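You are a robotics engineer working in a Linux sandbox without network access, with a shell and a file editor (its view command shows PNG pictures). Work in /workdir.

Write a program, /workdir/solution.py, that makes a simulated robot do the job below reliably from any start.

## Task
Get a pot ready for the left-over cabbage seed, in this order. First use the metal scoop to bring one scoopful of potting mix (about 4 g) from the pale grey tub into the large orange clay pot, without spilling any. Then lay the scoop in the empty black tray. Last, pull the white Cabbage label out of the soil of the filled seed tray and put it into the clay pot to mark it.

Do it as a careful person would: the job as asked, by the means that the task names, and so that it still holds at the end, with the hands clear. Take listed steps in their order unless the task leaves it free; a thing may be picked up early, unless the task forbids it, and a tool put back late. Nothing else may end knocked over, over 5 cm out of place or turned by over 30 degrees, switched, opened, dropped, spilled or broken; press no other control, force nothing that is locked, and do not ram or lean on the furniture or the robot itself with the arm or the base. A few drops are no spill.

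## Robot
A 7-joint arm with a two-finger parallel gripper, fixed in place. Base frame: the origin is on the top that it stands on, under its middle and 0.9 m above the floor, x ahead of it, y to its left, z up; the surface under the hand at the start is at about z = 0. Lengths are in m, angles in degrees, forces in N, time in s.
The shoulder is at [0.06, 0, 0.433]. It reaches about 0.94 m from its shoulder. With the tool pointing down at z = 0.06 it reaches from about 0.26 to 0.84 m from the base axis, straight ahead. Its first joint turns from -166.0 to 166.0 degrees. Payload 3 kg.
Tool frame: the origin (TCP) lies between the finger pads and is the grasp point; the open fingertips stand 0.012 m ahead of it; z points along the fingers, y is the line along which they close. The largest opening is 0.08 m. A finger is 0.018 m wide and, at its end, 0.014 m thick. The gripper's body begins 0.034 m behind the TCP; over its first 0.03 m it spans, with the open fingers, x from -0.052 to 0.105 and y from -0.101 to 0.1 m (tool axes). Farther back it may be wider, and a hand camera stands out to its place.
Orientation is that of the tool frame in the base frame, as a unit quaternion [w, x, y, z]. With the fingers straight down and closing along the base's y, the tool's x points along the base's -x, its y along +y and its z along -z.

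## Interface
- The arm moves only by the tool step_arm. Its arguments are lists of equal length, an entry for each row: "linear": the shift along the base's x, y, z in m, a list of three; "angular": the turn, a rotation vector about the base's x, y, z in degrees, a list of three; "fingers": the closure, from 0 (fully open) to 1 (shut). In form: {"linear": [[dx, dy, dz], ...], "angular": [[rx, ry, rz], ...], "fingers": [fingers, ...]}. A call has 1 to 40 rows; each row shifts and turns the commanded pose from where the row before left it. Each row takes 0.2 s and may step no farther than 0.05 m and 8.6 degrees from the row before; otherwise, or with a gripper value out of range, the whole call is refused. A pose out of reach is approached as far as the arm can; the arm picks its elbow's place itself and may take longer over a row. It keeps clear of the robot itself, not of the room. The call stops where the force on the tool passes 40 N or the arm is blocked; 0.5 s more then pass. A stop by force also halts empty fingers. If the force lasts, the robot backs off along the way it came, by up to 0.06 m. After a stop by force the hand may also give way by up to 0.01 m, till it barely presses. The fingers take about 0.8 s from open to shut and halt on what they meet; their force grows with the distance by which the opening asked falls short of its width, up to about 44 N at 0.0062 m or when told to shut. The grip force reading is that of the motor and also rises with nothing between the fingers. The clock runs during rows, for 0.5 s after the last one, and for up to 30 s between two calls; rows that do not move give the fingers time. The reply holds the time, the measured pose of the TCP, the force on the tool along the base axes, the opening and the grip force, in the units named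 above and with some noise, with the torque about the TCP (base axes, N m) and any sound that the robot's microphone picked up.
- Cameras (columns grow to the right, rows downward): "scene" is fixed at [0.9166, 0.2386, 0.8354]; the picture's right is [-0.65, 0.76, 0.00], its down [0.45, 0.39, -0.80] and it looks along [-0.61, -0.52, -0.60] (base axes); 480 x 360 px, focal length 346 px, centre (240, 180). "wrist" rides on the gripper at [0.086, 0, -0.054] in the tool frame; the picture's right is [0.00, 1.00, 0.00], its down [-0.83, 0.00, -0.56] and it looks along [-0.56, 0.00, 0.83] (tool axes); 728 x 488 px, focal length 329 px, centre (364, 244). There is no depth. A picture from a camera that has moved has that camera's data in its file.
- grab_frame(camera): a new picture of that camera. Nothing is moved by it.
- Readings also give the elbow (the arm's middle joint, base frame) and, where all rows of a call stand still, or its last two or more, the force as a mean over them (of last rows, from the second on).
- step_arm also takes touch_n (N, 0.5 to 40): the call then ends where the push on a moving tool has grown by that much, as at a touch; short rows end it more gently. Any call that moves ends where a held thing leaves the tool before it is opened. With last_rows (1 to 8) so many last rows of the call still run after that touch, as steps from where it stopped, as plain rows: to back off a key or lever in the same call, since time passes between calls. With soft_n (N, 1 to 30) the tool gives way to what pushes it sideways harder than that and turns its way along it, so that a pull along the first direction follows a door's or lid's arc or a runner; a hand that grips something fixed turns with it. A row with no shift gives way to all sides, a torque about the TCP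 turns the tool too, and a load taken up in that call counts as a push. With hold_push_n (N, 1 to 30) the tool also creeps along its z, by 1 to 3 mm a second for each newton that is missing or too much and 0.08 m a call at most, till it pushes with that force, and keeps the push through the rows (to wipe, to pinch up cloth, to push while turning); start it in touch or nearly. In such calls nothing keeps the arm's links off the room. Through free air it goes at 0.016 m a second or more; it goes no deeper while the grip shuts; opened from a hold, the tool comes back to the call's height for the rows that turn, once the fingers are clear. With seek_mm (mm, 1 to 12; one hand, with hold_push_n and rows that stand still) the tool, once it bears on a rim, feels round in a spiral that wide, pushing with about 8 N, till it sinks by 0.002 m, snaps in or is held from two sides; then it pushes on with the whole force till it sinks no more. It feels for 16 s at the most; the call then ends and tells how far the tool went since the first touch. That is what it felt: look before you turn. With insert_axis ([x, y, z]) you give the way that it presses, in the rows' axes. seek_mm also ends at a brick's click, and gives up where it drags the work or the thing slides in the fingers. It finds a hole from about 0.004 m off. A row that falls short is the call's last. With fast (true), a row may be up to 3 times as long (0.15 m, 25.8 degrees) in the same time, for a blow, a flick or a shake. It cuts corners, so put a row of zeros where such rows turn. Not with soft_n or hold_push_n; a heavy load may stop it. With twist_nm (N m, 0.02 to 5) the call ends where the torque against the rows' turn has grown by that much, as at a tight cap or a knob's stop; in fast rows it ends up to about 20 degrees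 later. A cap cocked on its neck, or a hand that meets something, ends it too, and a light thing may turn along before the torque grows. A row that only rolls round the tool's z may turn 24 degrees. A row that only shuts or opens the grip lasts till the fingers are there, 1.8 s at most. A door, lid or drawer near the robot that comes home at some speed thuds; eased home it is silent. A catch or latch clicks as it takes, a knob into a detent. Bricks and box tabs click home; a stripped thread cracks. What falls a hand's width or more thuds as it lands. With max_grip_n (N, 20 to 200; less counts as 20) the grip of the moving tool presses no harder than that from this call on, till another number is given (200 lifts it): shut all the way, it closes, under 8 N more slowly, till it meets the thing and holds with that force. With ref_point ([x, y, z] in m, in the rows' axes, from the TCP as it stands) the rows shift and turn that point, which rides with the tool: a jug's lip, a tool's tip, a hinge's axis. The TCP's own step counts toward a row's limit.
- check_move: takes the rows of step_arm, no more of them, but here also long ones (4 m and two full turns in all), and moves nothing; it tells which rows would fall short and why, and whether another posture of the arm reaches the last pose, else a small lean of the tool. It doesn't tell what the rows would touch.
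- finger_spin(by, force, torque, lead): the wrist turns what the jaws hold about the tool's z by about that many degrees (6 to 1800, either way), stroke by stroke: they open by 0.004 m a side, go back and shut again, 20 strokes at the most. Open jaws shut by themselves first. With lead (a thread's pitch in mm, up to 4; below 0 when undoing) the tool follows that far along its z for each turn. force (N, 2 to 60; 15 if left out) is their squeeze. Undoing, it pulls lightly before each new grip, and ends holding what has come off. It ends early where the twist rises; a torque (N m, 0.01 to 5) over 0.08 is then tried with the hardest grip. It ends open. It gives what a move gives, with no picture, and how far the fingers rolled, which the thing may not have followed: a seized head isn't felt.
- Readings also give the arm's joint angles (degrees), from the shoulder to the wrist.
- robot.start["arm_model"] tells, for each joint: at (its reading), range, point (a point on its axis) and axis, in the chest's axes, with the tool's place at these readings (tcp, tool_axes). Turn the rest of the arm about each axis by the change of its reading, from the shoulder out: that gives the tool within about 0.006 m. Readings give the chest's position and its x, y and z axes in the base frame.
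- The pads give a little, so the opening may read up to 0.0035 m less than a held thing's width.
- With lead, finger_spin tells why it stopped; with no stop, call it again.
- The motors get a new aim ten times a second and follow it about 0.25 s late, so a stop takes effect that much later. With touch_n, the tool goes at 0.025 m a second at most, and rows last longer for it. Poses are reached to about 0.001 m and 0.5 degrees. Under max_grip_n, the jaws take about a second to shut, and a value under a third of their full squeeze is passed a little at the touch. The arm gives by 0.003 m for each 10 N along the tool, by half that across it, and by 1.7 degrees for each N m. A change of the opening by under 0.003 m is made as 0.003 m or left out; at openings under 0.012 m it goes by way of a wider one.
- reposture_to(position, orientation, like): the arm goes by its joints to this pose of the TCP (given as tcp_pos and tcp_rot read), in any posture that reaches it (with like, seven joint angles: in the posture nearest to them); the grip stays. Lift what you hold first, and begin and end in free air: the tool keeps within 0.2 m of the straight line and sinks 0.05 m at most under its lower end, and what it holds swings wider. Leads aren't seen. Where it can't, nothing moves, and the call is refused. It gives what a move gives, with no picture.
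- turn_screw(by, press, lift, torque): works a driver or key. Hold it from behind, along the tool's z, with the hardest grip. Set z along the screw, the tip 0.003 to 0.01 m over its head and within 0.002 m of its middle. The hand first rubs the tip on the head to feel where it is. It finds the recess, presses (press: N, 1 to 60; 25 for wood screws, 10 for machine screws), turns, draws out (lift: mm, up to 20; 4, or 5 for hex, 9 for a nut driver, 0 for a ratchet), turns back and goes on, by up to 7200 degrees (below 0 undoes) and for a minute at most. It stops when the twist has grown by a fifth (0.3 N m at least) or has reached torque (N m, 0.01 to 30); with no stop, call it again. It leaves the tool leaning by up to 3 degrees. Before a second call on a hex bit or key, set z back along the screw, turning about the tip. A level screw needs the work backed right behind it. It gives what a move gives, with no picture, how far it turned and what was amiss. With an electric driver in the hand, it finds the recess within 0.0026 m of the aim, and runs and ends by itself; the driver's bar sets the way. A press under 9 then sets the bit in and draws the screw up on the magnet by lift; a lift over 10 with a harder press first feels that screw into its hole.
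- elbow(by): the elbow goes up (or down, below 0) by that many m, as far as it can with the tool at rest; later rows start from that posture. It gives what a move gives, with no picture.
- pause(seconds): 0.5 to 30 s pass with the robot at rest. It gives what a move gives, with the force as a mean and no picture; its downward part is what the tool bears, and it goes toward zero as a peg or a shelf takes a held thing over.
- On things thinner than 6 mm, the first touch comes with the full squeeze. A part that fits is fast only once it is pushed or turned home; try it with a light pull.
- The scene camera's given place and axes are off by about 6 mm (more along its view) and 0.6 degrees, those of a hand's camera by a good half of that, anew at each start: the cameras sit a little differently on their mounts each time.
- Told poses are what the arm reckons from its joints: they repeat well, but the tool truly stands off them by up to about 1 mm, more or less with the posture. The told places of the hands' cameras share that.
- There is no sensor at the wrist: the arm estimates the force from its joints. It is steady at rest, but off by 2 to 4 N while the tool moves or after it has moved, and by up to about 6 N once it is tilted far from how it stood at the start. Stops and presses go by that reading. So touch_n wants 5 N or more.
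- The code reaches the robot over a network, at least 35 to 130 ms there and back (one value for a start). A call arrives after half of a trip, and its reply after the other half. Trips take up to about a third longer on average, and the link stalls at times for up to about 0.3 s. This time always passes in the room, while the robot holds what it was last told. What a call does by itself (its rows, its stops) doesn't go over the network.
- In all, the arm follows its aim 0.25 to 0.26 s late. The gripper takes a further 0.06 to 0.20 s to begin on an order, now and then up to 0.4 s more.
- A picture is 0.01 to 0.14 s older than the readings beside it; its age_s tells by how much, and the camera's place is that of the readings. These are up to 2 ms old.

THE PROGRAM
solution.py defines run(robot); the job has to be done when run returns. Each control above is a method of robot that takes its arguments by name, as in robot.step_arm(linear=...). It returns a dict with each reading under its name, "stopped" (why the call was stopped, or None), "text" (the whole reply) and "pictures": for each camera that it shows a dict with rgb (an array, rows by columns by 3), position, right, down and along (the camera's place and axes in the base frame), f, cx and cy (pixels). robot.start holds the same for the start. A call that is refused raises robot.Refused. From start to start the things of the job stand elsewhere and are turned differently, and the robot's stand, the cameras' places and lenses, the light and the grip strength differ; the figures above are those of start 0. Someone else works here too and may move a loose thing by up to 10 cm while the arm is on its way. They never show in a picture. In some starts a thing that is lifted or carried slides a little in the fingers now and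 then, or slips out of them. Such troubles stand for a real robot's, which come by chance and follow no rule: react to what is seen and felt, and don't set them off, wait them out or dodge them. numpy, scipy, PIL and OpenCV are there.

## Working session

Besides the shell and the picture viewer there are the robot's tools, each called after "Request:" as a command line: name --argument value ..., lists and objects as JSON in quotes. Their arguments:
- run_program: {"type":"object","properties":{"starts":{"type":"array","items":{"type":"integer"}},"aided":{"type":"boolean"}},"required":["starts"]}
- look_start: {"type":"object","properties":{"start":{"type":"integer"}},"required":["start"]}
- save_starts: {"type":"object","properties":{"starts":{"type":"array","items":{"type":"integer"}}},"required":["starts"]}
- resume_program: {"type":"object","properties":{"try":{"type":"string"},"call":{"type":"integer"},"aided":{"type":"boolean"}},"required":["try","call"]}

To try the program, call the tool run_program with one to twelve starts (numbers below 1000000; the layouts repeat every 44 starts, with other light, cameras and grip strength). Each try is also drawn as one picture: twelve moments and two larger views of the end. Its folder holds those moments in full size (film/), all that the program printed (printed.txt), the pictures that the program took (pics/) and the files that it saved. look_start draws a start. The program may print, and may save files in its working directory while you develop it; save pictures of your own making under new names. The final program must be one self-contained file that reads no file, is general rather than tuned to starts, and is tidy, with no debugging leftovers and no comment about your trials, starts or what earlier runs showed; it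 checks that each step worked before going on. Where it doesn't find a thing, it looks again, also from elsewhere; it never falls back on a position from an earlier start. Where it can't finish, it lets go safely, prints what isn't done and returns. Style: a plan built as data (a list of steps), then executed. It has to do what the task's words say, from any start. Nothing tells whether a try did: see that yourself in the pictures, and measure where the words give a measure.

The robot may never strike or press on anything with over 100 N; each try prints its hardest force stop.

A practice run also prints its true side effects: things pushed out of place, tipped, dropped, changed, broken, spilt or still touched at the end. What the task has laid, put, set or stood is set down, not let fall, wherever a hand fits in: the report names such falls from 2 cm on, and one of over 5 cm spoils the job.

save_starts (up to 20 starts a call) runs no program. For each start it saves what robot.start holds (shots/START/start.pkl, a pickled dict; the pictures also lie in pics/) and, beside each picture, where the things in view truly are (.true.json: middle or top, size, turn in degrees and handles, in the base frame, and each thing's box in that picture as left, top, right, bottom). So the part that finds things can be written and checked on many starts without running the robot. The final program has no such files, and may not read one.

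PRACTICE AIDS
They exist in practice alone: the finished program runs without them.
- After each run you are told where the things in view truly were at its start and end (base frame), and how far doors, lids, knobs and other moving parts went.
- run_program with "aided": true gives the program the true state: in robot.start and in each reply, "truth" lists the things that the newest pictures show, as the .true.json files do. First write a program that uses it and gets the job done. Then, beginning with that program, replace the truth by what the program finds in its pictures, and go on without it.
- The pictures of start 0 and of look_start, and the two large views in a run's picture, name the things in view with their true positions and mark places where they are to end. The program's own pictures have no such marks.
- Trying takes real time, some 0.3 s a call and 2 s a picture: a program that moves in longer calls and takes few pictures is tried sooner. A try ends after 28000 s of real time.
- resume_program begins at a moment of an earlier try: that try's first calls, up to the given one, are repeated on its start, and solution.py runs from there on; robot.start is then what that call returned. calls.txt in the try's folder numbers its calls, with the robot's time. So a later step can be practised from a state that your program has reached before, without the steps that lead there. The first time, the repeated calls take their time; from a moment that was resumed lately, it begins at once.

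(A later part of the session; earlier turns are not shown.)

```bash
cd /workdir && cat build.sh && ls src dev runs | head -120 && wc -l src/* && grep -v "^   t" runs/054_start8534/log.txt | cut -c1-220 | head -80
```

```text
#!/bin/bash
cd /workdir; cat src/[1-7]*.py > solution.py; for f in "$@"; do cat dev/$f.py >> solution.py; done
dev:
ba.py
base.py
cam.py
data.py
e1.py
e2.py
e3.py
e4.py
e5.py
e6.py
e7.py
e8.py
ed.py
emu.py
ends.py
exp1.py
exp10.py
exp11.py
exp12.py
exp13.py
exp14.py
exp2.py
exp3.py
exp4.py
exp5.py
exp6.py
exp7.py
exp8.py
exp9.py
feas.py
final_v1.py
final_v2.py
final_v3.py
fitrim.py
kin0.py
lay.py
lg.sh
mock.py
mockall.py
mont.py
pic.py
proof.py
pulls.py
region.py
resume.py
run1.py
run2.py
run3.py
run4.py
run5.py
run6.py
run7.py
run8.py
rv.py
slips.py
src_v2
src_v3
src_v3b
t1.py
t10.py
t11.py
t12.py
t13.py
t14.py
t15.py
t16.py
t17.py
t18.py
t19.py
t2.py
t20.py
t21.py
t22.py
t23.py
t24.py
t25.py
t26.py
t27.py
t28.py
t29.py
t3.py
t30.py
t4.py
t5.py
t6.py
t7.py
t8.py
t9.py
trace.py
u1.py
u2.py
u3.py
u4.py
u5.py
u6.py
u7.py
u8.py
u9.py
x0.npy

runs:
002_start1
004_start0
005_start0
006_start13
006_start27
007_start8
008_start8
009_start8
010_start8
011_start27
012_start27
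013_start27
014_start0
014_start1
014_start11
015_start0
015_start1
015_start27
   86 src/10_geom.py
   41 src/15_things.py
  145 src/20_arm.py
  276 src/30_motion.py
   88 src/40_views.py
  286 src/50_find.py
  239 src/60_moves.py
  505 src/70_job.py
 1666 total
PIC 1
## bring_scoop_into_reach  t 61.9 lip 0.0275
PIC 2
 found scoop [0.2157 -0.1670 0.0246 y-92.4 p0.2 r53.5] e0.55 t0.97 s1.00
## fetch_scoop  t 64.8 lip 0.0275
## slide scoop t 64.8 lip 0.0275
PIC 3
 fitted scoop [0.2091 -0.1578 0.0246 y-101.5 p3.8 r97.0] e0.34 t0.90 s1.00 moved 11.4
PIC 4
 found scoop [0.0731 -0.1156 0.0246 y-90.8 p0.0 r-4.1] e0.51 t0.97 s0.64
## fetch_scoop  t 86.1 lip 0.0275
## slide scoop t 86.1 lip 0.0275
PIC 5
 fitted scoop [0.0680 -0.1016 0.0246 y-96.2 p-0.6 r-17.7] e0.09 t0.70 s0.66 moved 14.8
PIC 6
 found scoop [0.0031 -0.1155 0.0246 y-96.3 p0.5 r13.7] e0.50 t0.97 s0.65
!! bring_scoop_into_reach: the scoop was not where it had been
## bring_scoop_into_reach  t 116.1 lip 0.0275
PIC 7
 found scoop [0.0356 -0.1203 0.0246 y86.4 p-0.2 r-13.6] e0.68 t0.93 s0.51
PIC 8
 found scoop [0.0672 -0.1199 0.0246 y92.3 p-0.0 r6.3] e0.50 t0.96 s0.86
PIC 9
 found scoop [0.0692 -0.1200 0.0246 y86.1 p-0.3 r-15.5] e0.48 t0.97 s1.18
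PIC 10
 found scoop [0.0334 -0.1221 0.0246 y90.5 p0.4 r-17.5] e0.39 t0.98 s1.57
!! bring_scoop_into_reach: the scoop is not to be seen
## survey  t 130.3 lip 0.0275
PIC 11
PIC 12
PIC 13
PIC 14
PIC 15
 found scoop [0.5895 0.4333 0.0246 y62.3 p0.0 r1.3] e0.46 t0.97 s0.69
PIC 16
 found scoop [0.5895 0.4333 0.0246 y62.3 p0.0 r1.3] e0.46 t0.97 s0.69
PIC 17
 found scoop [0.5895 0.4333 0.0246 y62.3 p0.0 r1.3] e0.46 t0.97 s0.69
PIC 18
 found scoop [0.3637 0.5454 0.0246 y176.1 p0.2 r-6.2] e0.34 t0.98 s0.97
PIC 19
 found scoop [0.4664 0.6698 0.0246 y58.0 p-0.1 r6.5] e0.34 t0.98 s1.00
PIC 20
 found scoop [0.4664 0.6698 0.0246 y58.0 p-0.1 r6.5] e0.34 t0.98 s1.00
PIC 21
 found scoop [0.7161 0.7485 0.0246 y-106.9 p0.0 r-1.9] e0.28 t0.97 s1.52
PIC 22
 found scoop [0.7161 0.7485 0.0246 y-106.9 p0.0 r-1.9] e0.28 t0.97 s1.52
!! survey: not found: scoop
## survey  t 258.0 lip 0.0275
PIC 23
PIC 24
PIC 25
PIC 26
PIC 27
 found scoop [0.3758 0.6316 0.0246 y-0.5 p0.2 r-6.8] e0.54 t0.91 s0.53
PIC 28
 found scoop [0.3758 0.6316 0.0246 y-0.5 p0.2 r-6.8] e0.54 t0.91 s0.53
PIC 29
 found scoop [0.3758 0.6316 0.0246 y-0.5 p0.2 r-6.8] e0.54 t0.91 s0.53
PIC 30
 found scoop [0.3758 0.6316 0.0246 y-0.5 p0.2 r-6.8] e0.54 t0.91 s0.53
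PIC 31
 found scoop [0.6108 0.5413 0.0246 y56.4 p-0.3 r-9.8] e0.39 t0.98 s1.00
PIC 32
 found scoop [0.6108 0.5413 0.0246 y56.4 p-0.3 r-9.8] e0.39 t0.98 s1.00
PIC 33
 found scoop [0.6105 0.5411 0.0246 y56.7 p-0.2 r-8.1] e0.35 t0.98 s1.12
PIC 34
 found scoop [0.6105 0.5411 0.0246 y56.7 p-0.2 r-8.1] e0.35 t0.98 s1.12
!! survey: not found: scoop
## survey  t 385.4 lip 0.0275
PIC 35
PIC 36
PIC 37
PIC 38
PIC 39
 found scoop [-0.1645 -0.1162 0.0246 y90.0 p-0.0 r0.5] e0.45 t0.92 s1.41
PIC 40
 found scoop [-0.1645 -0.1162 0.0246 y90.0 p-0.0 r0.5] e0.45 t0.92 s1.41
```

```bash
cd /workdir && grep -v "^   t" runs/054_start8534/log.txt | cut -c1-220 | tail -40; grep -n -i "stop" runs/054_start8534/log.txt | cut -c1-220 | head; ls runs/054_start8534; cat dev/exp14.py
```

```text
PIC 52
 found scoop [-0.0150 -0.1252 0.0246 y-91.3 p0.4 r15.0] e0.65 t0.97 s0.65
## fetch_scoop  t 556.7 lip 0.0275
!! bring_scoop_into_reach: the scoop lies out of reach
## bring_scoop_into_reach  t 560.3 lip 0.0275
PIC 53
 found scoop [-0.0090 -0.1162 0.0246 y-90.3 p0.1 r3.8] e0.50 t0.97 s0.65
## fetch_scoop  t 564.0 lip 0.0275
## slide scoop t 564.0 lip 0.0275
!! bring_scoop_into_reach: it is out of reach
## bring_scoop_into_reach  t 568.3 lip 0.0275
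PIC 54
 found scoop [0.0337 -0.1177 0.0246 y86.5 p-0.1 r-10.3] e0.65 t0.92 s0.51
PIC 55
 found scoop [-0.1771 -0.1180 0.0246 y95.7 p-0.5 r16.4] e0.58 t0.94 s0.70
## fetch_scoop  t 574.9 lip 0.0275
!! bring_scoop_into_reach: the scoop lies out of reach
## bring_scoop_into_reach  t 579.3 lip 0.0275
PIC 56
 found scoop [-0.0474 -0.1259 0.0246 y88.9 p0.1 r-7.0] e0.55 t0.93 s0.51
PIC 57
 found scoop [-0.1366 -0.1216 0.0246 y91.8 p-0.2 r6.4] e0.51 t0.82 s0.86
## fetch_scoop  t 587.1 lip 0.0275
!! bring_scoop_into_reach: the scoop lies out of reach
## bring_scoop_into_reach  t 587.1 lip 0.0275
PIC 58
 found scoop [-0.0160 -0.1240 0.0246 y-91.3 p0.4 r13.1] e0.63 t0.96 s0.65
## fetch_scoop  t 593.1 lip 0.0275
!! bring_scoop_into_reach: the scoop lies out of reach
## bring_scoop_into_reach  t 597.0 lip 0.0275
PIC 59
 found scoop [-0.0633 -0.1168 0.0246 y87.3 p-0.0 r-5.8] e0.60 t0.92 s0.51
PIC 60
 found scoop [-0.0375 -0.1168 0.0246 y92.5 p-0.0 r6.4] e0.49 t0.95 s0.86
PIC 61
 found scoop [-0.0375 -0.1169 0.0246 y92.5 p-0.0 r6.7] e0.47 t0.96 s1.16
PIC 62
 found scoop [-0.0632 -0.1168 0.0246 y87.6 p-0.0 r-4.7] e0.45 t0.94 s1.43
!! bring_scoop_into_reach: the scoop is not to be seen
!! Not done: things found, scoop within reach, scoop in hand
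17:   t 78.9 [0.2189, -0.2186, 0.0164] [-35.1, 38.8, -14.6, 154.1, -29.9, 6.9, 19.4] F [1.0, 0.3, 0.8] w 0.0 stopped in row 7: the force on the tool changed by as much as was asked; the commanded pose now lies on the row
18:   t 80.1 [0.2205, -0.2163, 0.0165] [-34.8, 38.8, -14.3, 154.1, -29.4, 7.3, 19.9] F [-0.2, 1.9, 4.6] w 0.0 stopped in row 3: the force on the tool changed by as much as was asked; the commanded pose now lies on the ro
calls.txt
film
film.png
log.txt
pics
printed.txt
solution.py


_init = Job.__init__
def _resumed(job, robot):
    robot.step_arm(linear=[[0, 0, 0]], angular=[[0, 0, 0]], fingers=[0])
    _init(job, robot)
    job.arm.open(0.044); job.arm.settle()
    job.scene = {'tub': shift(.3022, -.3615), 'pot': shift(.331, -.71), 'tray': placed((.038, -.502, 0), 90),
       'seed tray': placed((.65, -.336, 0), 99), 'green pot': shift(.145, -.852),
       'scoop': placed((.357, -.098, 0), -90) @ SCOOP_REST}
    job.facts = {FOUND}
Job.__init__ = _resumed
PLAN = PLAN[:3]
```

```bash
cd /workdir && cat src/70_job.py
```

```text
# ---------------------------------------------------------------- what the robot knows of the job

FOUND, READY, SCOOP_HELD, FILLED = 'things found', 'scoop within reach', 'scoop in hand', 'scoop filled'
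POURED, EMPTIED, LAID = 'mix in the pot', 'scoop empty', 'scoop in the tray'
LABEL_READY, LABEL_HELD, PLANTED = 'label within reach', 'label in hand', 'label put into the pot'
MARKED, TIDY, CLEAR = 'label seen in the pot', 'seed tray in its place', 'hand clear'
SCOOPFUL = 4.1  # g
DIG_HOLLOW = 0.0005  # how much lower the mix lies where the scoop has dug
SLIDING = {'scoop': (0.0005, 12), 'seed tray': (0.009, 40)}  # how far the arm is sprung on it, and the most push
SURVEY = [(0, 0.55), (30, 0.62), (0, 0.27), (-30, 0.62), (0, 0.68), (50, 0.27), (-50, 0.27), (75, 0.55),
          (-75, 0.55), (115, 0.45), (-115, 0.45)]  # bearing from the tub and distance of the spots to look at


class Job:
    """The arm, the places of the things, and what is done so far."""

    def __init__(self, robot):
        self.robot, self.arm = robot, Arm(robot)
        picture = self.picture()
        self.white = white_of(picture)
        self.mount = camera_mount(View(picture, self.white, np.eye(4)))
        self.scene, self.facts = {}, set()
        self.holding, self.grip, self.taken_at, self.loaded = None, np.eye(4), None, False
        self.lip_height, self.digs = 0.0275, 0
        self.label, self.jams = 'label', 0
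        self.seed_tray_home, self.slides = None, 0

    def picture(self):
        return self.robot.grab_frame(camera='wrist')['pictures']['wrist']

    def view(self, needs_scoop=False):
        """A new picture; it also tells how a held scoop sits in the fingers now."""
        self.arm.settle()
        view = View(self.picture(), self.white, self.mount).hide_robot(self.arm.opening)
        if SCOOP_HELD in self.facts:
            fit = scoop_in_hand(view, self.grip)
            if fit.edge > 0.55:
                self.hold('scoop', inverse(fit.pose) @ view.tool)
            elif needs_scoop:
                raise Shifted('the scoop does not show as it should in the fingers')
            scoop = view.tool @ inverse(self.grip)
            view.hide(carry(scoop, SCOOP_BALLS[:-len(HANDLE), :3]))
            view.hide(carry(scoop, corners((-0.085, -0.011, -0.011), (0, 0.011, 0.011))))
        return view

    def load(self):
        view = self.view(needs_scoop=True)
        return load_of(view, view.tool @ inverse(self.grip))

    def hold(self, name, grip):
        self.holding, self.grip = name, grip
        self.arm.held = riding(SCOOP_BALLS if name == 'scoop' else LABEL_BALLS, grip)

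    def release(self, opening):
        """Open the fingers and note where that leaves what they held."""
        if self.holding:
            self.scene[self.holding] = self.arm.pose @ inverse(self.grip)
        self.holding, self.loaded = None, False
        self.facts -= {READY, SCOOP_HELD, FILLED, LABEL_HELD}
        self.arm.open(opening)

    def travel(self, moves, then=None):
        """Go to the start of the best of some moves; a loaded scoop stays level on the way."""
        if self.loaded:
            return self.arm.glide(moves, self.scene)
        return self.arm.approach(moves, self.scene, then)

    def look_at(self, target, swing, back, height):
        """A view of a point from the robot's side or swung round it, as a list; empty if it can't be had."""
        bearing = heading(target - SHOULDER) + swing
        if SCOOP_HELD in self.facts:
            beside = shift(*target[:2]) @ shift(*unit(bearing + 90) * 0.14)
            moves = scoop_moves([[(0, max(0.28, height - 0.15), -10, 0)]], beside, self.grip)
        else:
            moves = looking_moves(target, bearing, back, height)
        try:
            self.travel(moves)
        except Unreachable:
            return []
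        return [self.view()]

    def locate(self, name, views, area, reach, seen=0.6, known=None):
        fit = found(LOOKS[name], views, area, reach, known) if views else None
        if fit and fit.holds(LOOKS[name], seen):
            self.scene[name] = fit.pose
            return True
        return False

    def find(self, name):
        """Look for a thing around its last place, from one side after another."""
        last = self.scene[name][:3, 3] * [1, 1, 0]
        known = None if name == 'scoop' else self.scene[name]
        near = np.hypot(*(last - SHOULDER)[:2]) < 0.4
        height = 0.55 if 'tray' in name else 0.33
        views = []
        for swing, reach in ((0, 0.14), (80, 0.2), (-80, 0.3), (180, 0.4)):
            views += self.look_at(last, swing + 180 * near, 0.1, min(0.62, height + reach - 0.14))
            if self.locate(name, views, shift(*last), (reach, reach), known=known):
                return views
        del self.scene[name]
        self.facts.discard(FOUND)
        raise Setback(f'the {name} is not to be seen')

    def lined_up(self, name, moves, then=None):
        """Go to the start of the best of some moves at a thing, and fit that move to what is seen from there."""
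        return self.checked(name, moves[self.travel(moves, then)])

    def checked(self, name, keys):
        """Look whether a thing is still in its place, and fit a move at it to what is seen."""
        place, grip = self.scene[name], self.grip
        fit = fitted(LOOKS[name], place, [self.view()])
        if fit.holds(LOOKS[name], 0.2):
            self.scene[name] = fit.pose
        elif fit.is_missing(least_edge=0.28):
            self.arm.rise()
            self.find(name)
            raise Setback(f'the {name} was not where it had been')
        adapted = levelled(self.scene[name]) @ inverse(levelled(place)) @ np.array(keys) @ inverse(grip) @ self.grip
        if np.linalg.norm((adapted - keys)[:, :3, 3], axis=1).max() > 0.02:
            raise Setback(f'the way to the {name} has changed')
        return list(adapted)

    def confirm(self, name):
        """A last look at a thing before the fingers go round it."""
        fit = fitted(LOOKS[name], self.scene[name], [self.view()], (0.0015, 0.001, 0, 4, 0, 0.5))
        if fit.is_missing(least_edge=0.53):
            raise Setback(f'the {name} was not where it had been')

    def reach_down(self, keys):
        if self.arm.move(keys, 0.01, touch_n=12) and np.linalg.norm((self.arm.pose - keys[-1])[:3, 3]) > 0.004:
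            raise Setback('something was in the way of the hand')

    def touch_down(self, keys):
        """Go to a pose, and on to a second and a little beyond, until the fingertips touch."""
        self.reach_down(keys[:1])
        self.arm.move(lifted(keys[1], -0.014), 0.002, touch_n=6)

    def pinch(self, name, least, most, closure=1.0):
        """Shut the fingers on a thing and check by their opening that they have it."""
        self.arm.set_fingers(closure)
        if not least < self.arm.opening < most:
            self.arm.open(min(0.08, self.arm.opening + 0.025))
            raise Setback(f'the fingers missed the {name}')
        self.taken_at = self.arm.aim
        self.hold(name, inverse(self.scene[name]) @ self.arm.aim)

    def set_down(self, keys, opening):
        """Lower a held thing through two poses, to the second of them slowly and by touch, and let go."""
        self.reach_down(keys[:1])
        self.arm.move(keys[1:], 0.002, touch_n=7)
        self.release(opening)

    def slide(self, name, moves):
        """Set the shut fingers on a thing, press a little beyond the touch, and take it along."""
        depth, most_push = SLIDING[name]
        keys = self.lined_up(name, moves)
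        self.arm.open(0)
        self.touch_down(keys[1:3])
        press = shift(z=self.arm.pose[2, 3] - keys[2][2, 3] - depth)
        self.arm.move([press @ keys[2], press @ keys[3]], 0.006, touch_n=most_push)
        self.scene[name] = shift(*(self.arm.aim - keys[2])[:2, 3]) @ self.scene[name]
        self.arm.move(lifted(self.arm.aim, 0.11), 0.02)
        self.arm.open(0.044)


# ---------------------------------------------------------------- the steps

def survey(job):
    """Look over the bench until all the things are found."""
    wanted = {'tub', 'pot', 'tray', 'seed tray'} | (set() if job.facts & {SCOOP_HELD, LAID} else {'scoop'})
    views, facing = [job.view()], heading(job.arm.pose[:3, 3] - SHOULDER)
    for count, (bearing, distance) in enumerate(SURVEY):
        if 'tub' in job.scene:
            facing = heading(job.scene['tub'][:3, 3] - SHOULDER)
        spot = SHOULDER * [1, 1, 0] + unit(facing + bearing) * distance
        views += job.look_at(spot, 0, 0.07, 0.65) if distance > 0.4 else job.look_at(spot, 180, 0.13, 0.5)
        for name in sorted((wanted | {'green pot'} if count >= 3 else {'tub'}) - set(job.scene)):
            job.locate(name, views, shift(0.25), (0.8, 1.0), seen=0.65)
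        if wanted <= set(job.scene):
            return
    raise Setback('not found: ' + ', '.join(sorted(wanted - set(job.scene))))


def bring_scoop_into_reach(job):
    """Move the scoop, where it lies awkwardly, until its handle can be taken from behind."""
    for moves_left in range(4, -1, -1):
        job.find('scoop')
        costs = taking_moves(job.scene).possible(job.scene, job.arm.joints, 900)[1]
        if headroom(job.scene['scoop'], job.scene) > 0.008 and (costs < 1).any():
            return
        if not moves_left:
            raise Setback('the scoop did not come into reach')
        try:
            fetch_scoop(job)
        except Unreachable:
            job.slide('scoop', drawing_moves(job.scene, job.arm.joints))


def grasp_scoop(job, moves, thinnest):
    """Shut the fingers on the handle at the third pose of a move; gives the move's poses."""
    keys = job.lined_up('scoop', moves)
    job.arm.open(0.044)
    job.reach_down(keys[1:2])
    job.confirm('scoop')
    job.reach_down(keys[2:3])
    job.pinch('scoop', thinnest, 0.026)
    return keys


def fetch_scoop(job):
    keys = grasp_scoop(job, fetching_moves(job.scene, job.arm.joints), 0.011)
    job.arm.move(keys[3:5], 0.025, 6)
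    job.set_down(keys[5:7], 0.044)
    job.arm.move(keys[7:], 0.02)


def take_scoop(job):
    job.facts.discard(READY)
    keys = grasp_scoop(job, taking_moves(job.scene), 0.016)
    job.facts.add(SCOOP_HELD)
    job.arm.move(keys[:1], 0.02)


def fill_scoop(job):
    """Dig until the bowl holds about a scoopful; what is too much or too little goes back."""
    while job.digs < 20:
        if job.loaded:
            tip_out(job, 'tub')
            check_empty(job, 'tub')
        job.view()
        if not (22 < dip_of(job.grip) < 45 and -0.066 < job.grip[0, 3] < -0.035):
            raise Shifted('the scoop has shifted in the fingers')
        grams = weigh(job, dig(job))
        if abs(grams - SCOOPFUL) < min(0.45 + 0.04 * job.digs, 0.75):
            return
        change = np.clip((grams - SCOOPFUL) * 0.0007, -0.003, 0.003) - DIG_HOLLOW
        job.lip_height = np.clip(job.lip_height + change, 0.016, 0.04)
    raise Setback('no dig brought up a scoopful')


def dig(job):
    """Take up mix and hold it nose up over the tub; gives the last three poses of the way."""
    moves = scoop_moves([digging_path(job.lip_height, top) for top in (0.28, 0.34)], job.scene['tub'], job.grip)
    keys = job.lined_up('tub', moves, then=pouring_moves(job.scene, 'pot', job.grip))
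    job.arm.move(keys[1:3], 0.03)
    keys = job.checked('tub', keys)
    job.arm.move(keys[2:4], 0.015)
    job.loaded, job.digs = True, job.digs + 1
    job.arm.move(keys[4:8], 0.006, 2)
    job.arm.move(keys[8:12], 0.015, 4)
    return keys[10:]


def weigh(job, keys):
    """Rock the bowl back, farther each time, until the mix has spread out; judge it by the area that it covers."""
    level, rest, back = keys
    loads = []
    for pose in between(rest, back, 1, 1.51)[4:]:
        job.arm.move([pose, pose, rest], 0.03)
        grams, at_lip = job.load()
        loads.append(grams)
        if at_lip < 0.08 or not 0.3 < grams / SCOOPFUL < 1.7:
            break
    job.arm.move([level], 0.02, 4)
    return np.mean(sorted(loads)[-3:])


def tip_out(job, name):
    """Turn the scoop over in a vessel, with its lip below the rim."""
    keys = job.lined_up(name, pouring_moves(job.scene, name, job.grip, (-140, -115, 115, 140)))
    job.arm.move(keys[1:3], 0.012, 4)
    keys = job.checked(name, keys)
    job.arm.move(keys[3:5], 0.008, 3)
    job.arm.move(keys[5:6], 0.008, 6)
    job.arm.settle()
    job.arm.move([keys[6], keys[1]], 0.03)


def check_empty(job, name):
    """See that the scoop is empty, and tip it again while crumbs stay at its lip."""
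    for crumbs in (0.25, 0.25, 0.6, 1.0):
        if job.load()[0] < crumbs:
            job.loaded = False
            return
        tip_out(job, name)
    raise Shifted('the scoop does not come out empty')


def pour_into_pot(job):
    tip_out(job, 'pot')


def finish_pouring(job):
    check_empty(job, 'pot')


def lay_scoop(job):
    keys = job.lined_up('tray', laying_moves(job.scene, job.grip))
    job.reach_down(keys[1:2])
    keys = job.checked('tray', keys)
    job.set_down(keys[2:], 0.04)
    job.arm.move(keys[:1], 0.02)
    if not job.locate('scoop', [job.view()], shift(*job.scene['scoop'][:2, 3], TRAY_FLOOR), (0.05, 0.05)):
        job.find('scoop')
    outline = carry(inverse(job.scene['tray']) @ job.scene['scoop'], SCOOP_BALLS[:, :3])
    if (np.abs(outline[:, :2]) > TRAY_HALF[:2]).any():
        raise Setback('the scoop does not lie in the tray')


def find_label(job):
    """Find the label, which stands in the soil or, after a slip, may lie on it or on the way to the pot."""
    views = job.find('seed tray')
    tray = job.scene['seed tray']
    soil = tray @ shift(z=SEED_TRAY_HEIGHT)
    ends = sorted(carry(soil, [(-0.17, 0, 0), (0.17, 0, 0)]), key=lambda end: -np.linalg.norm(end - SHOULDER))
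    for end, swing in product(ends, (-25, 25, 70)):
        views += job.look_at(end, swing, 0.2, 0.3)
        if job.locate('label', views, tray, TRAY_HALF[:2] + 0.01, seen=1.2):
            middle = job.scene['label'][:3, 3] - [0, 0, 0.025]
            close = [view for swing in (0, -45, 45) for view in job.look_at(middle, swing, 0.17, 0.17)]
            if job.locate('label', close, shift(*middle[:2]), (0.03, 0.03), seen=1.5):
                job.scene['label'] = fitted(LOOKS['label'], job.scene['label'], close,
                                            (0.002, 0.002, 0.003, 2, 2, 5), count=400).pose
                return 'label'
        if job.locate('fallen label', views, soil, TRAY_HALF[:2] + 0.03, seen=1.5):
            return 'fallen label'
    midway, views = (ends[0] + job.scene['pot'][:3, 3]) * [0.5, 0.5, 0], []
    for swing in (0, 70, -70, 30, -30):
        for view in job.look_at(midway, swing, 0.08, 0.42):
            view.hide(carry(tray, corners(-TRAY_HALF, TRAY_HALF + [0, 0, SEED_TRAY_HEIGHT])))
            views.append(view)
        if job.locate('fallen label', views, shift(*midway[:2], 0.003), (0.33, 0.33), seen=1.5):
            return 'fallen label'
    raise Setback('the label is not to be seen')


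def seed_tray_offset(job):
    return job.scene['seed tray'][:3, 3] - job.seed_tray_home if job.slides else np.zeros(3)


def label_moves(job):
    return pulling_moves(job.scene, job.label, 4 if job.jams else 9.5)


def bring_label_into_reach(job):
    """Slide the seed tray nearer if the label stands too far out in it, or has fallen close behind it."""
    while True:
        job.label = find_label(job)
        if len(label_moves(job).possible(job.scene, job.arm.joints, 900)[0]):
            return
        if np.linalg.norm(seed_tray_offset(job)) > 0.11 or job.slides == 6:
            raise Unreachable('the label is out of reach')
        if not job.slides:
            job.seed_tray_home = job.scene['seed tray'][:3, 3]
        job.slides += 1
        pull = 0.04 * unit(heading(SHOULDER - job.scene[job.label][:3, 3]))
        job.slide('seed tray', sliding_moves(job.scene, pull))


def pull_label(job):
    job.facts.discard(LABEL_READY)
    moves = label_moves(job)
    keys = moves[job.travel(moves)]
    job.confirm(job.label)
    if job.label == 'label':
        job.arm.open(0.026)
        job.reach_down(keys[1:])
        job.pinch(job.label, 0.0003, 0.004)
    else:
        job.arm.open(0.04)
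        job.touch_down(keys[1:])
        job.pinch(job.label, 0.0222, 0.026, closure=0.74)
    job.facts.add(LABEL_HELD)
    if job.arm.move(keys[:1], 0.008, touch_n=8 + 5 * job.jams):
        job.jams += 1
        job.set_down([job.arm.aim, keys[-1]], job.arm.opening + 0.022)
        raise Setback('the label is wedged in the soil')
    job.arm.move(lifted(keys[0], 0.02))
    with suppress(Unreachable):
        job.arm.glide(inward_moves(job.arm.aim, job.arm.held), job.scene)


def put_label_in_pot(job):
    opening = job.arm.opening + 0.013
    keys = job.lined_up('pot', planting_moves(job.scene, job.grip, opening))
    try:
        job.reach_down(keys[1:2])
        keys = job.checked('pot', keys)
        job.set_down(keys[2:], opening)
        job.arm.move(keys[:1], 0.02)
    finally:
        if not job.arm.held:
            job.facts.add(PLANTED)


def check_label(job):
    job.arm.open(0.08)
    if label_shows_in(job.view(), job.scene['pot']):
        return
    for swing in (0, 90, -90):
        views = job.look_at(job.scene['pot'][:3, 3], swing, 0.1, 0.36)
        if any(label_shows_in(view, job.scene['pot']) for view in views):
            return
    job.facts.discard(PLANTED)
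    raise Setback('the label does not show in the pot')


def restore_seed_tray(job):
    """Slide the seed tray back if it was drawn nearer."""
    if np.linalg.norm(seed_tray_offset(job)) > 0.02:
        job.slide('seed tray', sliding_moves(job.scene, -seed_tray_offset(job)))
        job.arm.open(0.08)
        job.find('seed tray')
    if np.linalg.norm(seed_tray_offset(job)) > 0.02:
        raise Setback('the seed tray is not back in its place')


def move_clear(job):
    job.arm.rise()


def put_back(job):
    """Set the held thing down where it was taken."""
    keys = lifted(job.taken_at, 0.13, 0.014, 0.001)
    job.travel(Moves(np.array(keys)[:, None], gap=0.001))
    job.set_down(keys[1:], job.arm.opening + 0.022)
    job.arm.move(keys[:1], 0.02)


def recover(job, trouble):
    """After a setback: be rid of a grip that is lost or of no use, and make room."""
    if job.holding and not job.arm.held:
        job.release(0.044)
    if job.holding == 'scoop' and (isinstance(trouble, (Unreachable, Shifted)) or SCOOP_HELD not in job.facts):
        let_go(job)
    job.arm.rise()


def let_go(job):
    """Give up with an empty hand."""
    with suppress(Setback):
        if job.loaded and 'tub' in job.scene:
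            tip_out(job, 'tub')
            job.loaded = False
    with suppress(Setback):
        if job.arm.held:
            put_back(job)
    if job.arm.held:
        job.arm.move(lifted(job.arm.aim, -job.arm.aim[2, 3]), 0.002, touch_n=7)
        job.release(job.arm.opening + 0.022)
    job.arm.rise()


# ---------------------------------------------------------------- the plan

@dataclass(frozen=True)
class Step:
    """An action and the fact that it brings about. The first step whose fact is missing is the next to run."""
    action: object
    result: str
    needless_after: tuple = ()
    attempts: int = 6


PLAN = [
    Step(survey, FOUND, (TIDY,), attempts=4),
    Step(bring_scoop_into_reach, READY, (SCOOP_HELD, LAID), attempts=20),
    Step(take_scoop, SCOOP_HELD, (LAID,), attempts=20),
    Step(fill_scoop, FILLED, (POURED,), attempts=12),
    Step(pour_into_pot, POURED),
    Step(finish_pouring, EMPTIED),
    Step(lay_scoop, LAID),
    Step(bring_label_into_reach, LABEL_READY, (LABEL_HELD, PLANTED), attempts=8),
    Step(pull_label, LABEL_HELD, (PLANTED,), attempts=8),
    Step(put_label_in_pot, PLANTED, attempts=8),
    Step(check_label, MARKED),
    Step(restore_seed_tray, TIDY, attempts=4),
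    Step(move_clear, CLEAR),
]


def open_steps(job):
    return [step for step in PLAN if not job.facts & {step.result, *step.needless_after}]


def run(robot):
    job, tried = Job(robot), Counter()
    while steps := open_steps(job):
        step = steps[0]
        if tried[step] == step.attempts:
            with suppress(Setback, robot.Refused):
                let_go(job)
                if FOUND in job.facts:
                    restore_seed_tray(job)
            print('Not done:', ', '.join(step.result for step in steps))
            return
        tried[step] += 1
        try:
            step.action(job)
            job.facts.add(step.result)
        except (Setback, robot.Refused) as trouble:
            print(f'{step.action.__name__}: {trouble}')
            with suppress(Setback, robot.Refused):
                recover(job, trouble)
    print('Done.')
```

```bash
cd /workdir && cat src/15_things.py src/40_views.py src/50_find.py
```

```text
# ---------------------------------------------------------------- the things of the job (m)

VESSELS = {'tub': dict(rim=0.078, foot=0.055, height=0.112, wall=0.0012),
           'pot': dict(rim=0.078, foot=0.048, height=0.14, wall=0.008),
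           'green pot': dict(rim=0.042, foot=0.03, height=0.089, wall=0.003)}
TRAY_HALF = np.array([0.27, 0.1375, 0.0])
TRAY_FLOOR, TRAY_HEIGHT, SEED_TRAY_HEIGHT = 0.006, 0.057, 0.082

GRAIN_WIDTH = 0.0055
MIX_PER_AREA = 6450.0  # grams of spread mix to a square metre of what its dark grains hide

# The scoop's frame lies where the handle joins the bowl: x to the lip, z out of the bowl.
SCOOP_REST = shift(z=0.0246) @ turn('x', -11)
SCOOP_LIP = np.array([0.13, 0.0, -0.0175])
BOWL = np.array([  # x, half width, height of the rim, height of the keel
    (0.0, 0.0353, 0.0083, -0.023), (0.03, 0.0368, 0.0089, -0.0235), (0.06, 0.0377, 0.0096, -0.0235),
    (0.08, 0.0375, 0.0081, -0.0235), (0.095, 0.0365, 0.0046, -0.0235), (0.108, 0.0337, -0.0006, -0.023),
    (0.119, 0.0267, -0.007, -0.0215), (0.127, 0.0169, -0.0121, -0.019), (0.13, 0.004, -0.017, -0.0175)])
HANDLE = np.array([  # x, height of the axis, radius
    (-0.003, -0.002, 0.0079), (-0.0216, -0.001, 0.0076), (-0.0324, -0.0005, 0.0089), (-0.043, 0.0, 0.0101),
    (-0.053, 0.0005, 0.0108), (-0.068, 0.0015, 0.0111), (-0.078, 0.002, 0.0106)])


def bowl_point(x, across):
    """Points of the bowl's skin; across runs from -1 at the right rim to 1 at the left."""
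    width, rim, keel = (np.interp(x, BOWL[:, 0], BOWL[:, i]) for i in (1, 2, 3))
    sweep = 2 * np.arctan2(rim - keel, width)
    radius = width / np.sin(sweep)
    return np.stack(np.broadcast_arrays(x, radius * np.sin(sweep * across),
                                        keel + radius * (1 - np.cos(sweep * across))), axis=-1)


SCOOP_BALLS = np.array([(*bowl_point(x, across), 0.0) for x in (0, 0.03, 0.06, 0.09, 0.115, 0.128)
                        for across in (-1, -0.5, 0, 0.5, 1)] + [(x, 0, z, r) for x, z, r in HANDLE])
SCOOP_MIDDLE = shift(0.02)

# The label's frame lies in the middle of its top edge: x out of its face, z along it and up.
LABEL_TOP = 0.142
LABEL_BALLS = np.array([(0, y, z, 0.001) for y in (-0.012, 0.012) for z in np.linspace(0, -0.1, 6)])


# ---------------------------------------------------------------- pictures

def corners(low, high):
    return np.array(list(product(*zip(low, high))))


def white_of(picture):
    """The colour of the whitest things in a picture, which always shows the white fingers."""
    pixels = picture['rgb'].reshape(-1, 3)
    least = pixels.min(axis=1)
    return np.median(pixels[least >= np.percentile(least, 94)], axis=0)


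def edge_field(lab, blur):
    """Edges as complex numbers at twice the angle of their normal, measured against their surroundings."""
    smooth = cv2.GaussianBlur(lab, (0, 0), blur)
    edges = (((cv2.Sobel(smooth, -1, 1, 0) + 1j * cv2.Sobel(smooth, -1, 0, 1)) * (blur / 8)) ** 2).sum(axis=-1)
    strength = np.abs(edges).astype(np.float32)
    return edges / (0.4 * strength + cv2.GaussianBlur(strength, (0, 0), 2.5 * blur) + 0.4)


def planes(numbers):
    return np.stack([numbers.real, numbers.imag], axis=-1).astype(np.float32)


class View:
    """A picture of the hand's camera; mount is the correction to the camera's told pose."""

    def __init__(self, picture, white, mount):
        self.rgb = np.ascontiguousarray(picture['rgb'])
        self.told = shift(*picture['position'])
        axes = np.column_stack([picture[axis] for axis in ('right', 'down', 'along')])
        self.told[:3, :3] = Rotation.from_matrix(axes).as_matrix()
        self.mount, self.focal = mount, picture['f']
        self.centre = np.array([picture['cx'], picture['cy']]) - 0.5
        self.tool = self.told @ inverse(HAND_CAMERA)
        self.lab = cv2.cvtColor(np.minimum(self.rgb / white * 0.9, 1).astype(np.float32), cv2.COLOR_RGB2Lab)
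        self.clear = np.pad(np.ones(np.array(self.rgb.shape[:2]) - 6, np.float32), 3)
        self.fields = {}

    def hide_robot(self, opening):
        for side in (-1, 1):
            near = side * (opening / 2 - 0.001)
            tip = corners((-0.01, near, -0.01), (0.01, near + side * 0.017, 0.014))
            root = corners((-0.012, near, -0.034), (0.012, near + side * 0.03, -0.02))
            self.hide(carry(self.tool, np.vstack([tip, root])))
        self.hide(corners((-0.195, -0.125, 0.07), (0.15, 0.215, 0.1)))
        return self

    @property
    def camera(self):
        return self.told @ self.mount

    def project(self, points):
        """Pixels of points, as complex numbers: column + row * 1j."""
        local = (points - self.camera[:3, 3]) @ self.camera[:3, :3]
        depth = np.maximum(local[..., 2], 0.01)
        return (local[..., 0] + 1j * local[..., 1]) * (self.focal / depth) + complex(*self.centre)

    def outline(self, points):
        """Mask of the convex outline of some points."""
        mask = np.zeros(self.clear.shape, np.uint8)
        pixels = self.project(points[(points - self.camera[:3, 3]) @ self.camera[:3, 2] > 0.01])
        if len(pixels) > 2:
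            hull = cv2.convexHull(np.column_stack([pixels.real, pixels.imag]).round().astype(np.int32))
            cv2.fillConvexPoly(mask, hull, 1)
        return mask

    def hide(self, points):
        self.clear *= 1 - cv2.dilate(self.outline(points), np.ones((7, 7), np.uint8))

    def sample(self, image, pixels):
        """Values of an image at pixels; zero outside it."""
        flat = pixels.reshape(-1, pixels.shape[-1]).astype(np.complex64)
        values = cv2.remap(image, flat.real.copy(), flat.imag.copy(), cv2.INTER_LINEAR)
        return values.reshape(pixels.shape + image.shape[2:])

    def edges(self, blur):
        if blur not in self.fields:
            self.fields[blur] = planes(edge_field(self.lab, blur))
        return self.fields[blur]

    def tinted(self, tint):
        if tint not in self.fields:
            self.fields[tint] = tint(*cv2.split(cv2.GaussianBlur(self.lab, (0, 0), 1.5))).astype(np.float32)
        return self.fields[tint]


# ---------------------------------------------------------------- finding things by their outlines and colours

def ramp(values, zero, one):
    return np.clip((values - zero) / (one - zero), 0, 1)


# A tint tells, from 0 to 1, how well Lab colours suit a thing.
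def anything(light, red, yellow):
    return np.ones_like(light)


def orange(light, red, yellow):
    return ramp(red, 9, 17) * ramp(yellow, 6, 14)


def green(light, red, yellow):
    return ramp(red, -2, -8)


def pale(light, red, yellow):
    return ramp(light, 35, 52) * ramp(np.hypot(red, yellow - 2), 14, 8)


def silver(light, red, yellow):
    return ramp(light, 25, 45) * ramp(np.hypot(red - 1, yellow + 2), 13, 7)


def black(light, red, yellow):
    return ramp(light, 52, 42) * ramp(light, -10, 12) * ramp(red + yellow, 7, 2)


def brown(light, red, yellow):
    return ramp(light, 52, 44) * ramp(light, 12, 19) * ramp(red + yellow, 6, 12)


def wire(points, radius=0.0):
    """Edges along a line of points, as rows: place, direction and the offset of the outline from the line."""
    points = np.array(points, float)
    steps = np.diff(points, axis=0)
    radius = np.broadcast_to(radius, len(points))
    return np.column_stack([points[:-1] + steps / 2, steps / np.linalg.norm(steps, axis=1, keepdims=True),
                            (radius[:-1] + radius[1:]) / 2])


def ring(radius, height, count=48):
    return np.array([unit(angle) * radius + [0, 0, height] for angle in np.linspace(0, 360, count + 1)])


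def rectangle(half_length, half_width, height, spacing=0.015, rounding=0.015):
    sides = []
    for quarter, (out, along) in enumerate(2 * [(half_length, half_width), (half_width, half_length)]):
        ends = [(out, side * (along - rounding), height) for side in (-1, 1)]
        sides.append(wire(carry(turn('z', 90 * quarter), np.linspace(*ends, int(2 * along / spacing)))))
    return np.vstack(sides)


@dataclass
class Look:
    """How a thing shows: its edges, points of its skin with their tint, and how it may lie on the bench."""
    edges: np.ndarray
    skin: np.ndarray
    tint: object
    least_edge: float
    freedom: tuple
    yaws: tuple = (0,)
    rest: np.ndarray = field(default_factory=shift)


def vessel_look(shape, tint, least_edge):
    rim, height = shape['rim'], shape['height']
    edges = np.vstack([wire(ring(rim, height - 0.001)), wire(ring(rim - shape['wall'], height, 24))])
    return Look(edges, ring(rim - shape['wall'] / 2 - 0.002, height - 0.002, 24), tint, least_edge,
                (0.004, 0.004, 0, 0, 0, 0))


def tray_look(half_length, half_width, height, floor, tint):
    skin = np.array(list(product(np.arange(-7, 8, 2) / 8 * half_length, np.arange(-3, 4, 2) / 4 * half_width, [floor])))
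    return Look(rectangle(half_length, half_width, height), skin, tint, 0.5,
                (0.002, 0.004, 0, 0, 0, 1), np.arange(0, 180, 1.5))


def scoop_look():
    along = np.r_[np.linspace(0, 0.108, 14), 0.114, 0.119, 0.123, 0.127, 0.129, 0.13]
    x = np.linspace(-0.012, -0.076, 13)
    height, radius = (np.interp(-x, -HANDLE[:, 0], HANDLE[:, i]) for i in (1, 2))
    axis = np.column_stack([x, 0 * x, height])
    butt = [(-0.078 - 0.006 * np.cos(angle), 0.0106 * np.sin(angle), 0.002) for angle in np.linspace(-1.2, 1.2, 4)]
    edges = [wire(bowl_point(along, -1)), wire(bowl_point(along, 1)), wire(axis, radius), wire(axis, -radius),
             wire(butt), wire(np.linspace(bowl_point(0, -1), bowl_point(0, 1), 13))]
    bowl = bowl_point(np.linspace(0.015, 0.1, 5)[:, None], np.linspace(-0.8, 0.8, 4)).reshape(-1, 3)
    return Look(np.vstack(edges), np.vstack([bowl, axis[::2]]), silver, 0.5,
                (0.004, 0.004, 0, 10, 0, 3), np.arange(0, 360, 4), shift(z=SCOOP_REST[2, 3]))


def label_look():
    lines = [((0, -0.009, 0), (0, 0.009, 0))] + [((0, y, -0.004), (0, y, -0.054)) for y in (-0.012, 0.012)]
    skin = np.array(list(product([0], (-0.007, 0, 0.007), np.linspace(-0.006, -0.052, 6))))
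    return Look(np.vstack([wire(np.linspace(*line, 11)) for line in lines]), skin, pale, 0.5,
                (0.003, 0.003, 0, 0, 0, 15), np.arange(0, 180, 15), shift(z=LABEL_TOP))


def fallen_label_look():
    lines = [np.linspace((0, -0.009, 0), (0, 0.009, 0), 5)]
    for y in (-0.012, 0.012):
        lines += [np.linspace((0, y, -0.004), (0, y, -0.087), 12), np.linspace((0, y, -0.087), (0, 0, -0.102), 5)]
    skin = np.array(list(product([0], (-0.007, 0, 0.007), np.linspace(-0.006, -0.085, 8))))
    return Look(np.vstack([wire(line) for line in lines]), skin, pale, 0.7,
                (0.003, 0.003, 0.002, 0, 0, 4), np.arange(0, 360, 6), shift(z=0.002) @ turn('y', -90))


LOOKS = {'tub': vessel_look(VESSELS['tub'], pale, 0.42), 'pot': vessel_look(VESSELS['pot'], orange, 0.42),
         'green pot': vessel_look(VESSELS['green pot'], green, 0.4), 'scoop': scoop_look(),
         'label': label_look(), 'fallen label': fallen_label_look(),
         'tray': tray_look(*TRAY_HALF[:2], TRAY_HEIGHT, 0.03, black),
         'seed tray': tray_look(0.262, 0.1305, SEED_TRAY_HEIGHT, SEED_TRAY_HEIGHT, brown)}


def agreement(look, poses, views, blur):
    """For each pose: how well edges and tint agree with the views, and how many whole views that rests on."""
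    places = carry(poses, look.edges[:, :3])
    ahead = places + look.edges[:, 3:6] @ np.swapaxes(poses[:, :3, :3], 1, 2) * 0.001
    edge, seen, tint, shown = np.zeros((4, len(poses)))
    for view in views:
        pixels = view.project(places)
        normal = (view.project(ahead) - pixels) * 1j
        normal /= np.abs(normal) + 1e-9
        depth = np.maximum((places - view.camera[:3, 3]) @ view.camera[:3, 2], 0.01)
        pixels = pixels + normal * look.edges[:, 6] * view.focal / depth
        clear = view.sample(view.clear, pixels)
        edge += (clear * (view.sample(view.edges(blur), pixels) * planes(normal ** 2)).sum(axis=-1)).mean(axis=1)
        seen += clear.mean(axis=1)
        pixels = view.project(carry(poses, look.skin))
        clear = view.sample(view.clear, pixels)
        tint += (clear * view.sample(view.tinted(look.tint), pixels)).mean(axis=1)
        shown += clear.mean(axis=1)
    return edge / (seen + 0.08), tint / (shown + 0.02), seen


@dataclass
class Fit:
    pose: np.ndarray
    edge: float
    tint: float
    seen: float

    def holds(self, look, seen):
        return self.edge > look.least_edge and self.edge + self.tint > 1.15 and self.seen > seen

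    def is_missing(self, least_edge):
        return self.seen > 0.2 and (self.edge < least_edge or self.edge + self.tint < 1)


def fitted(look, pose, views, freedom=None, frame=None, blurs=(2, 2, 2, 1, 1, 1, 1, 1), count=160):
    """The pose near a given one that agrees best with the views; it is free to shift and turn in a frame."""
    if frame is None:
        frame = levelled(pose)
    rng = np.random.default_rng(0)
    middle, spread = np.zeros(6), np.diag(np.array(freedom or look.freedom, float))
    for blur in blurs:
        amounts = middle + rng.normal(size=(count, len(spread))) @ spread
        amounts[0] = middle
        edge, tint, _ = agreement(look, frame @ nudges(amounts) @ inverse(frame) @ pose, views, blur)
        best = amounts[np.argsort(-edge - tint)[:count // 10]]
        spread = np.vstack([(best - middle) * np.sqrt(0.6 / len(best)), spread * 0.35])
        middle = best.mean(axis=0)
    pose = frame @ nudges(middle) @ inverse(frame) @ pose
    return Fit(pose, *(value[0] for value in agreement(look, pose[None], views, blurs[-1])))


def candidates(look, views, area, reach, count, cell=0.004):
    """The likeliest poses within reach (x, y) of an area's middle, by correlation with plan views.

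    The weights are blind to the boards' grain, and a thing that is partly hidden is judged by what shows of it.
    """
    places = carry(look.rest, np.vstack([look.edges[:, :3], look.skin]))
    normals = look.edges[:, 3:6] @ look.rest[:3, :3].T @ [1j, -1, 0]
    weights = (normals ** 2 - np.mean(normals ** 2) * np.abs(normals)) / len(normals)
    spots = places @ [1, 1j, 0] + np.pad(normals * look.edges[:, 6], (0, len(look.skin)))
    heights = np.round(places[:, 2] / 0.008) * 0.008
    pad, half = int(np.abs(spots).max() / cell) + 1, (np.array(reach) / cell).astype(int)
    x, y = np.meshgrid(*(np.arange(-size, size + 1) * cell for size in half + pad))

    def plan(height):
        total = np.zeros(x.shape + (4,), np.float32)
        for view in views:
            pixels = view.project(carry(area, np.dstack([x, y, 0 * x + height])))
            edges = cv2.GaussianBlur(planes(edge_field(view.sample(view.lab, pixels), 0.7)), (0, 0), 0.7)
            clear = cv2.erode(view.sample(view.clear, pixels), None)
            total += np.dstack([edges, view.sample(view.tinted(look.tint), pixels), 0 * x + 1]) * clear[..., None]
        return cv2.split(total / (total[..., 3:] + 0.3))

    plans = {height: plan(height) for height in np.unique(heights)}
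    best, best_yaw = np.full((2, *x[pad:-pad, pad:-pad].shape), -np.inf)
    for yaw in look.yaws:
        spin = np.exp(1j * np.radians(yaw))
        score, shown = np.zeros((2, *best.shape), np.float32)
        for i, (spot, height) in enumerate(zip(np.round(spots * spin / cell) + pad * (1 + 1j), heights)):
            row, column = int(spot.imag), int(spot.real)
            window = np.s_[row:row + best.shape[0], column:column + best.shape[1]]
            if i < len(normals):
                weight = weights[i] * spin ** 2
                score += plans[height][0][window] * float(weight.real) + plans[height][1][window] * float(weight.imag)
            else:
                score += plans[height][2][window] * (0.3 / len(look.skin))
                shown += plans[height][3][window] / len(look.skin)
        score /= shown + 0.3
        best_yaw[score > best] = yaw
        best = np.maximum(best, score)
    peaks = np.argwhere(best == cv2.dilate(best, np.ones((7, 7))))
    return [area @ placed((*(peak[::-1] - half) * cell, 0), best_yaw[tuple(peak)]) @ look.rest
            for peak in peaks[np.argsort(-best[tuple(peaks.T)])[:count]]]


def found(look, views, area, reach, known=None):
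    """The best fit in an area. A pose known from before is kept unless another is clearly better."""
    fits = [(fitted(look, pose, views), 0.0) for pose in candidates(look, views, area, reach, 10)]
    if known is not None:
        fits.append((fitted(look, known, views), 0.15))
    return max(fits, key=lambda entry: entry[0].edge + entry[0].tint / 2 + entry[1])[0]


def camera_mount(view):
    """The correction to the camera's told pose, from where the open fingers show in a picture."""
    lines = np.array([  # edges of one finger in the tool frame (mm)
        [(8.8, 49, -6.2), (8.8, 49, 6.5)], [(8, 48.1, -6.5), (-8, 48.3, -6.5)],
        [(-8.8, 40.8, -6.4), (-8.8, 47.8, -6.4)], [(5, 42, 11.1), (5, 54, 11.1)],
        [(8.8, 53.9, -6.2), (8.8, 53.5, 6.5)], [(8.8, 55.4, -7.1), (10.5, 65, -23.7)],
        [(8.8, 48, -7.3), (10.5, 57.2, -23.8)], [(-8.8, 48.3, -6.5), (-10.5, 56.5, -21.2)]]) / 1000
    edges = np.vstack([wire(np.linspace(*line * [1, side, 1], 9)) for line in lines for side in (-1, 1)])
    look = Look(edges, edges[:1, :3], anything, 0.4, (0.003, 0.003, 0.005, 0, 0, 0.2))
    fit = fitted(look, view.tool, [view], frame=view.told, blurs=(8, 8, 4, 4, 4, 2, 2, 2, 1, 1, 1, 1), count=400)
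    if fit.edge < look.least_edge:
        return np.eye(4)
    return inverse(view.told) @ view.tool @ inverse(fit.pose) @ view.told


def roll_of(grip):
    """The angle by which the fingers' closing line is rolled about the scoop's handle."""
    return np.degrees(np.arctan(grip[2, 1] / grip[1, 1]))


def scoop_in_hand(view, grip):
    """The held scoop's pose; from a known grip it may have slid, rolled, or swung about the closing line."""
    look, pose = replace(LOOKS['scoop'], tint=anything), view.tool @ inverse(grip)
    frame = shift(*view.tool[:3, 3] - pose[:3, 3]) @ pose @ turn('x', roll_of(grip))
    best = None
    for swing in (0, 6, -6, 12, 18, 26):
        swung = frame @ turn('y', swing) @ inverse(frame) @ pose
        fit = fitted(look, swung, [view], (0.003, 0.0007, 0.0015, 4, 2.5, 0.7), frame,
                     blurs=(4, 4, 4, 2, 2, 2, 1, 1, 1), count=240)
        best = fit if best is None or fit.edge > best.edge else best
        if best.edge > 0.68:
            break
    return best


def load_of(view, scoop):
    """Grams of mix that show in the bowl, and the share of them that lies at the lip."""
    x = np.arange(0, 0.126, 0.0007)
    floor = carry(scoop, bowl_point(x[:, None], np.linspace(-0.7, 0.7, 80)) + [0, 0, GRAIN_WIDTH / 2])
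    pixels = view.project(floor)
    left, right = view.project(carry(scoop, [(0.001, y, BOWL[0, 2]) for y in (0.03, -0.03)]))
    shown = (pixels.imag > 1) & (((pixels - left) / (right - left)).imag < -0.017)
    light = view.sample(view.lab[..., 0], pixels) * shown
    bright = np.percentile(light[shown], 80)
    bare = np.maximum(cv2.morphologyEx(light, cv2.MORPH_CLOSE, np.ones((71, 31))), 0.7 * bright)
    grain = np.median(np.r_[light[shown & (light < 0.42 * bare)], [0.18 * bright] * 100])
    dark = shown * ramp((light - grain) / (bare - grain), 0.27, 0.13)
    sight = floor - view.camera[:3, 3]
    sight /= np.linalg.norm(sight, axis=-1, keepdims=True)
    area = np.abs((np.cross(*np.gradient(floor, axis=(0, 1))) * sight).sum(axis=-1))
    grams = (dark * area).sum(axis=1) * MIX_PER_AREA
    return grams.sum(), grams[x > 0.108].sum() / (grams.sum() + 0.1)


def label_shows_in(view, pot):
    """Whether something long and pale lies inside the pot."""
    shape = VESSELS['pot']
    inside = view.outline(carry(pot, ring(shape['rim'] - shape['wall'] - 0.004, shape['height']))) * view.clear
    light, red, yellow = cv2.split(view.lab)
    mask = (inside > 0) & (np.hypot(red, yellow) < 0.45 * light) & (light > 22)
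    outlines = cv2.findContours(mask.astype(np.uint8), cv2.RETR_EXTERNAL, cv2.CHAIN_APPROX_SIMPLE)[0]
    longest = max((max(cv2.minAreaRect(outline)[1]) for outline in outlines), default=0)
    return longest / view.focal * np.linalg.norm(view.camera[:3, 3] - pot[:3, 3]) > 0.03
```

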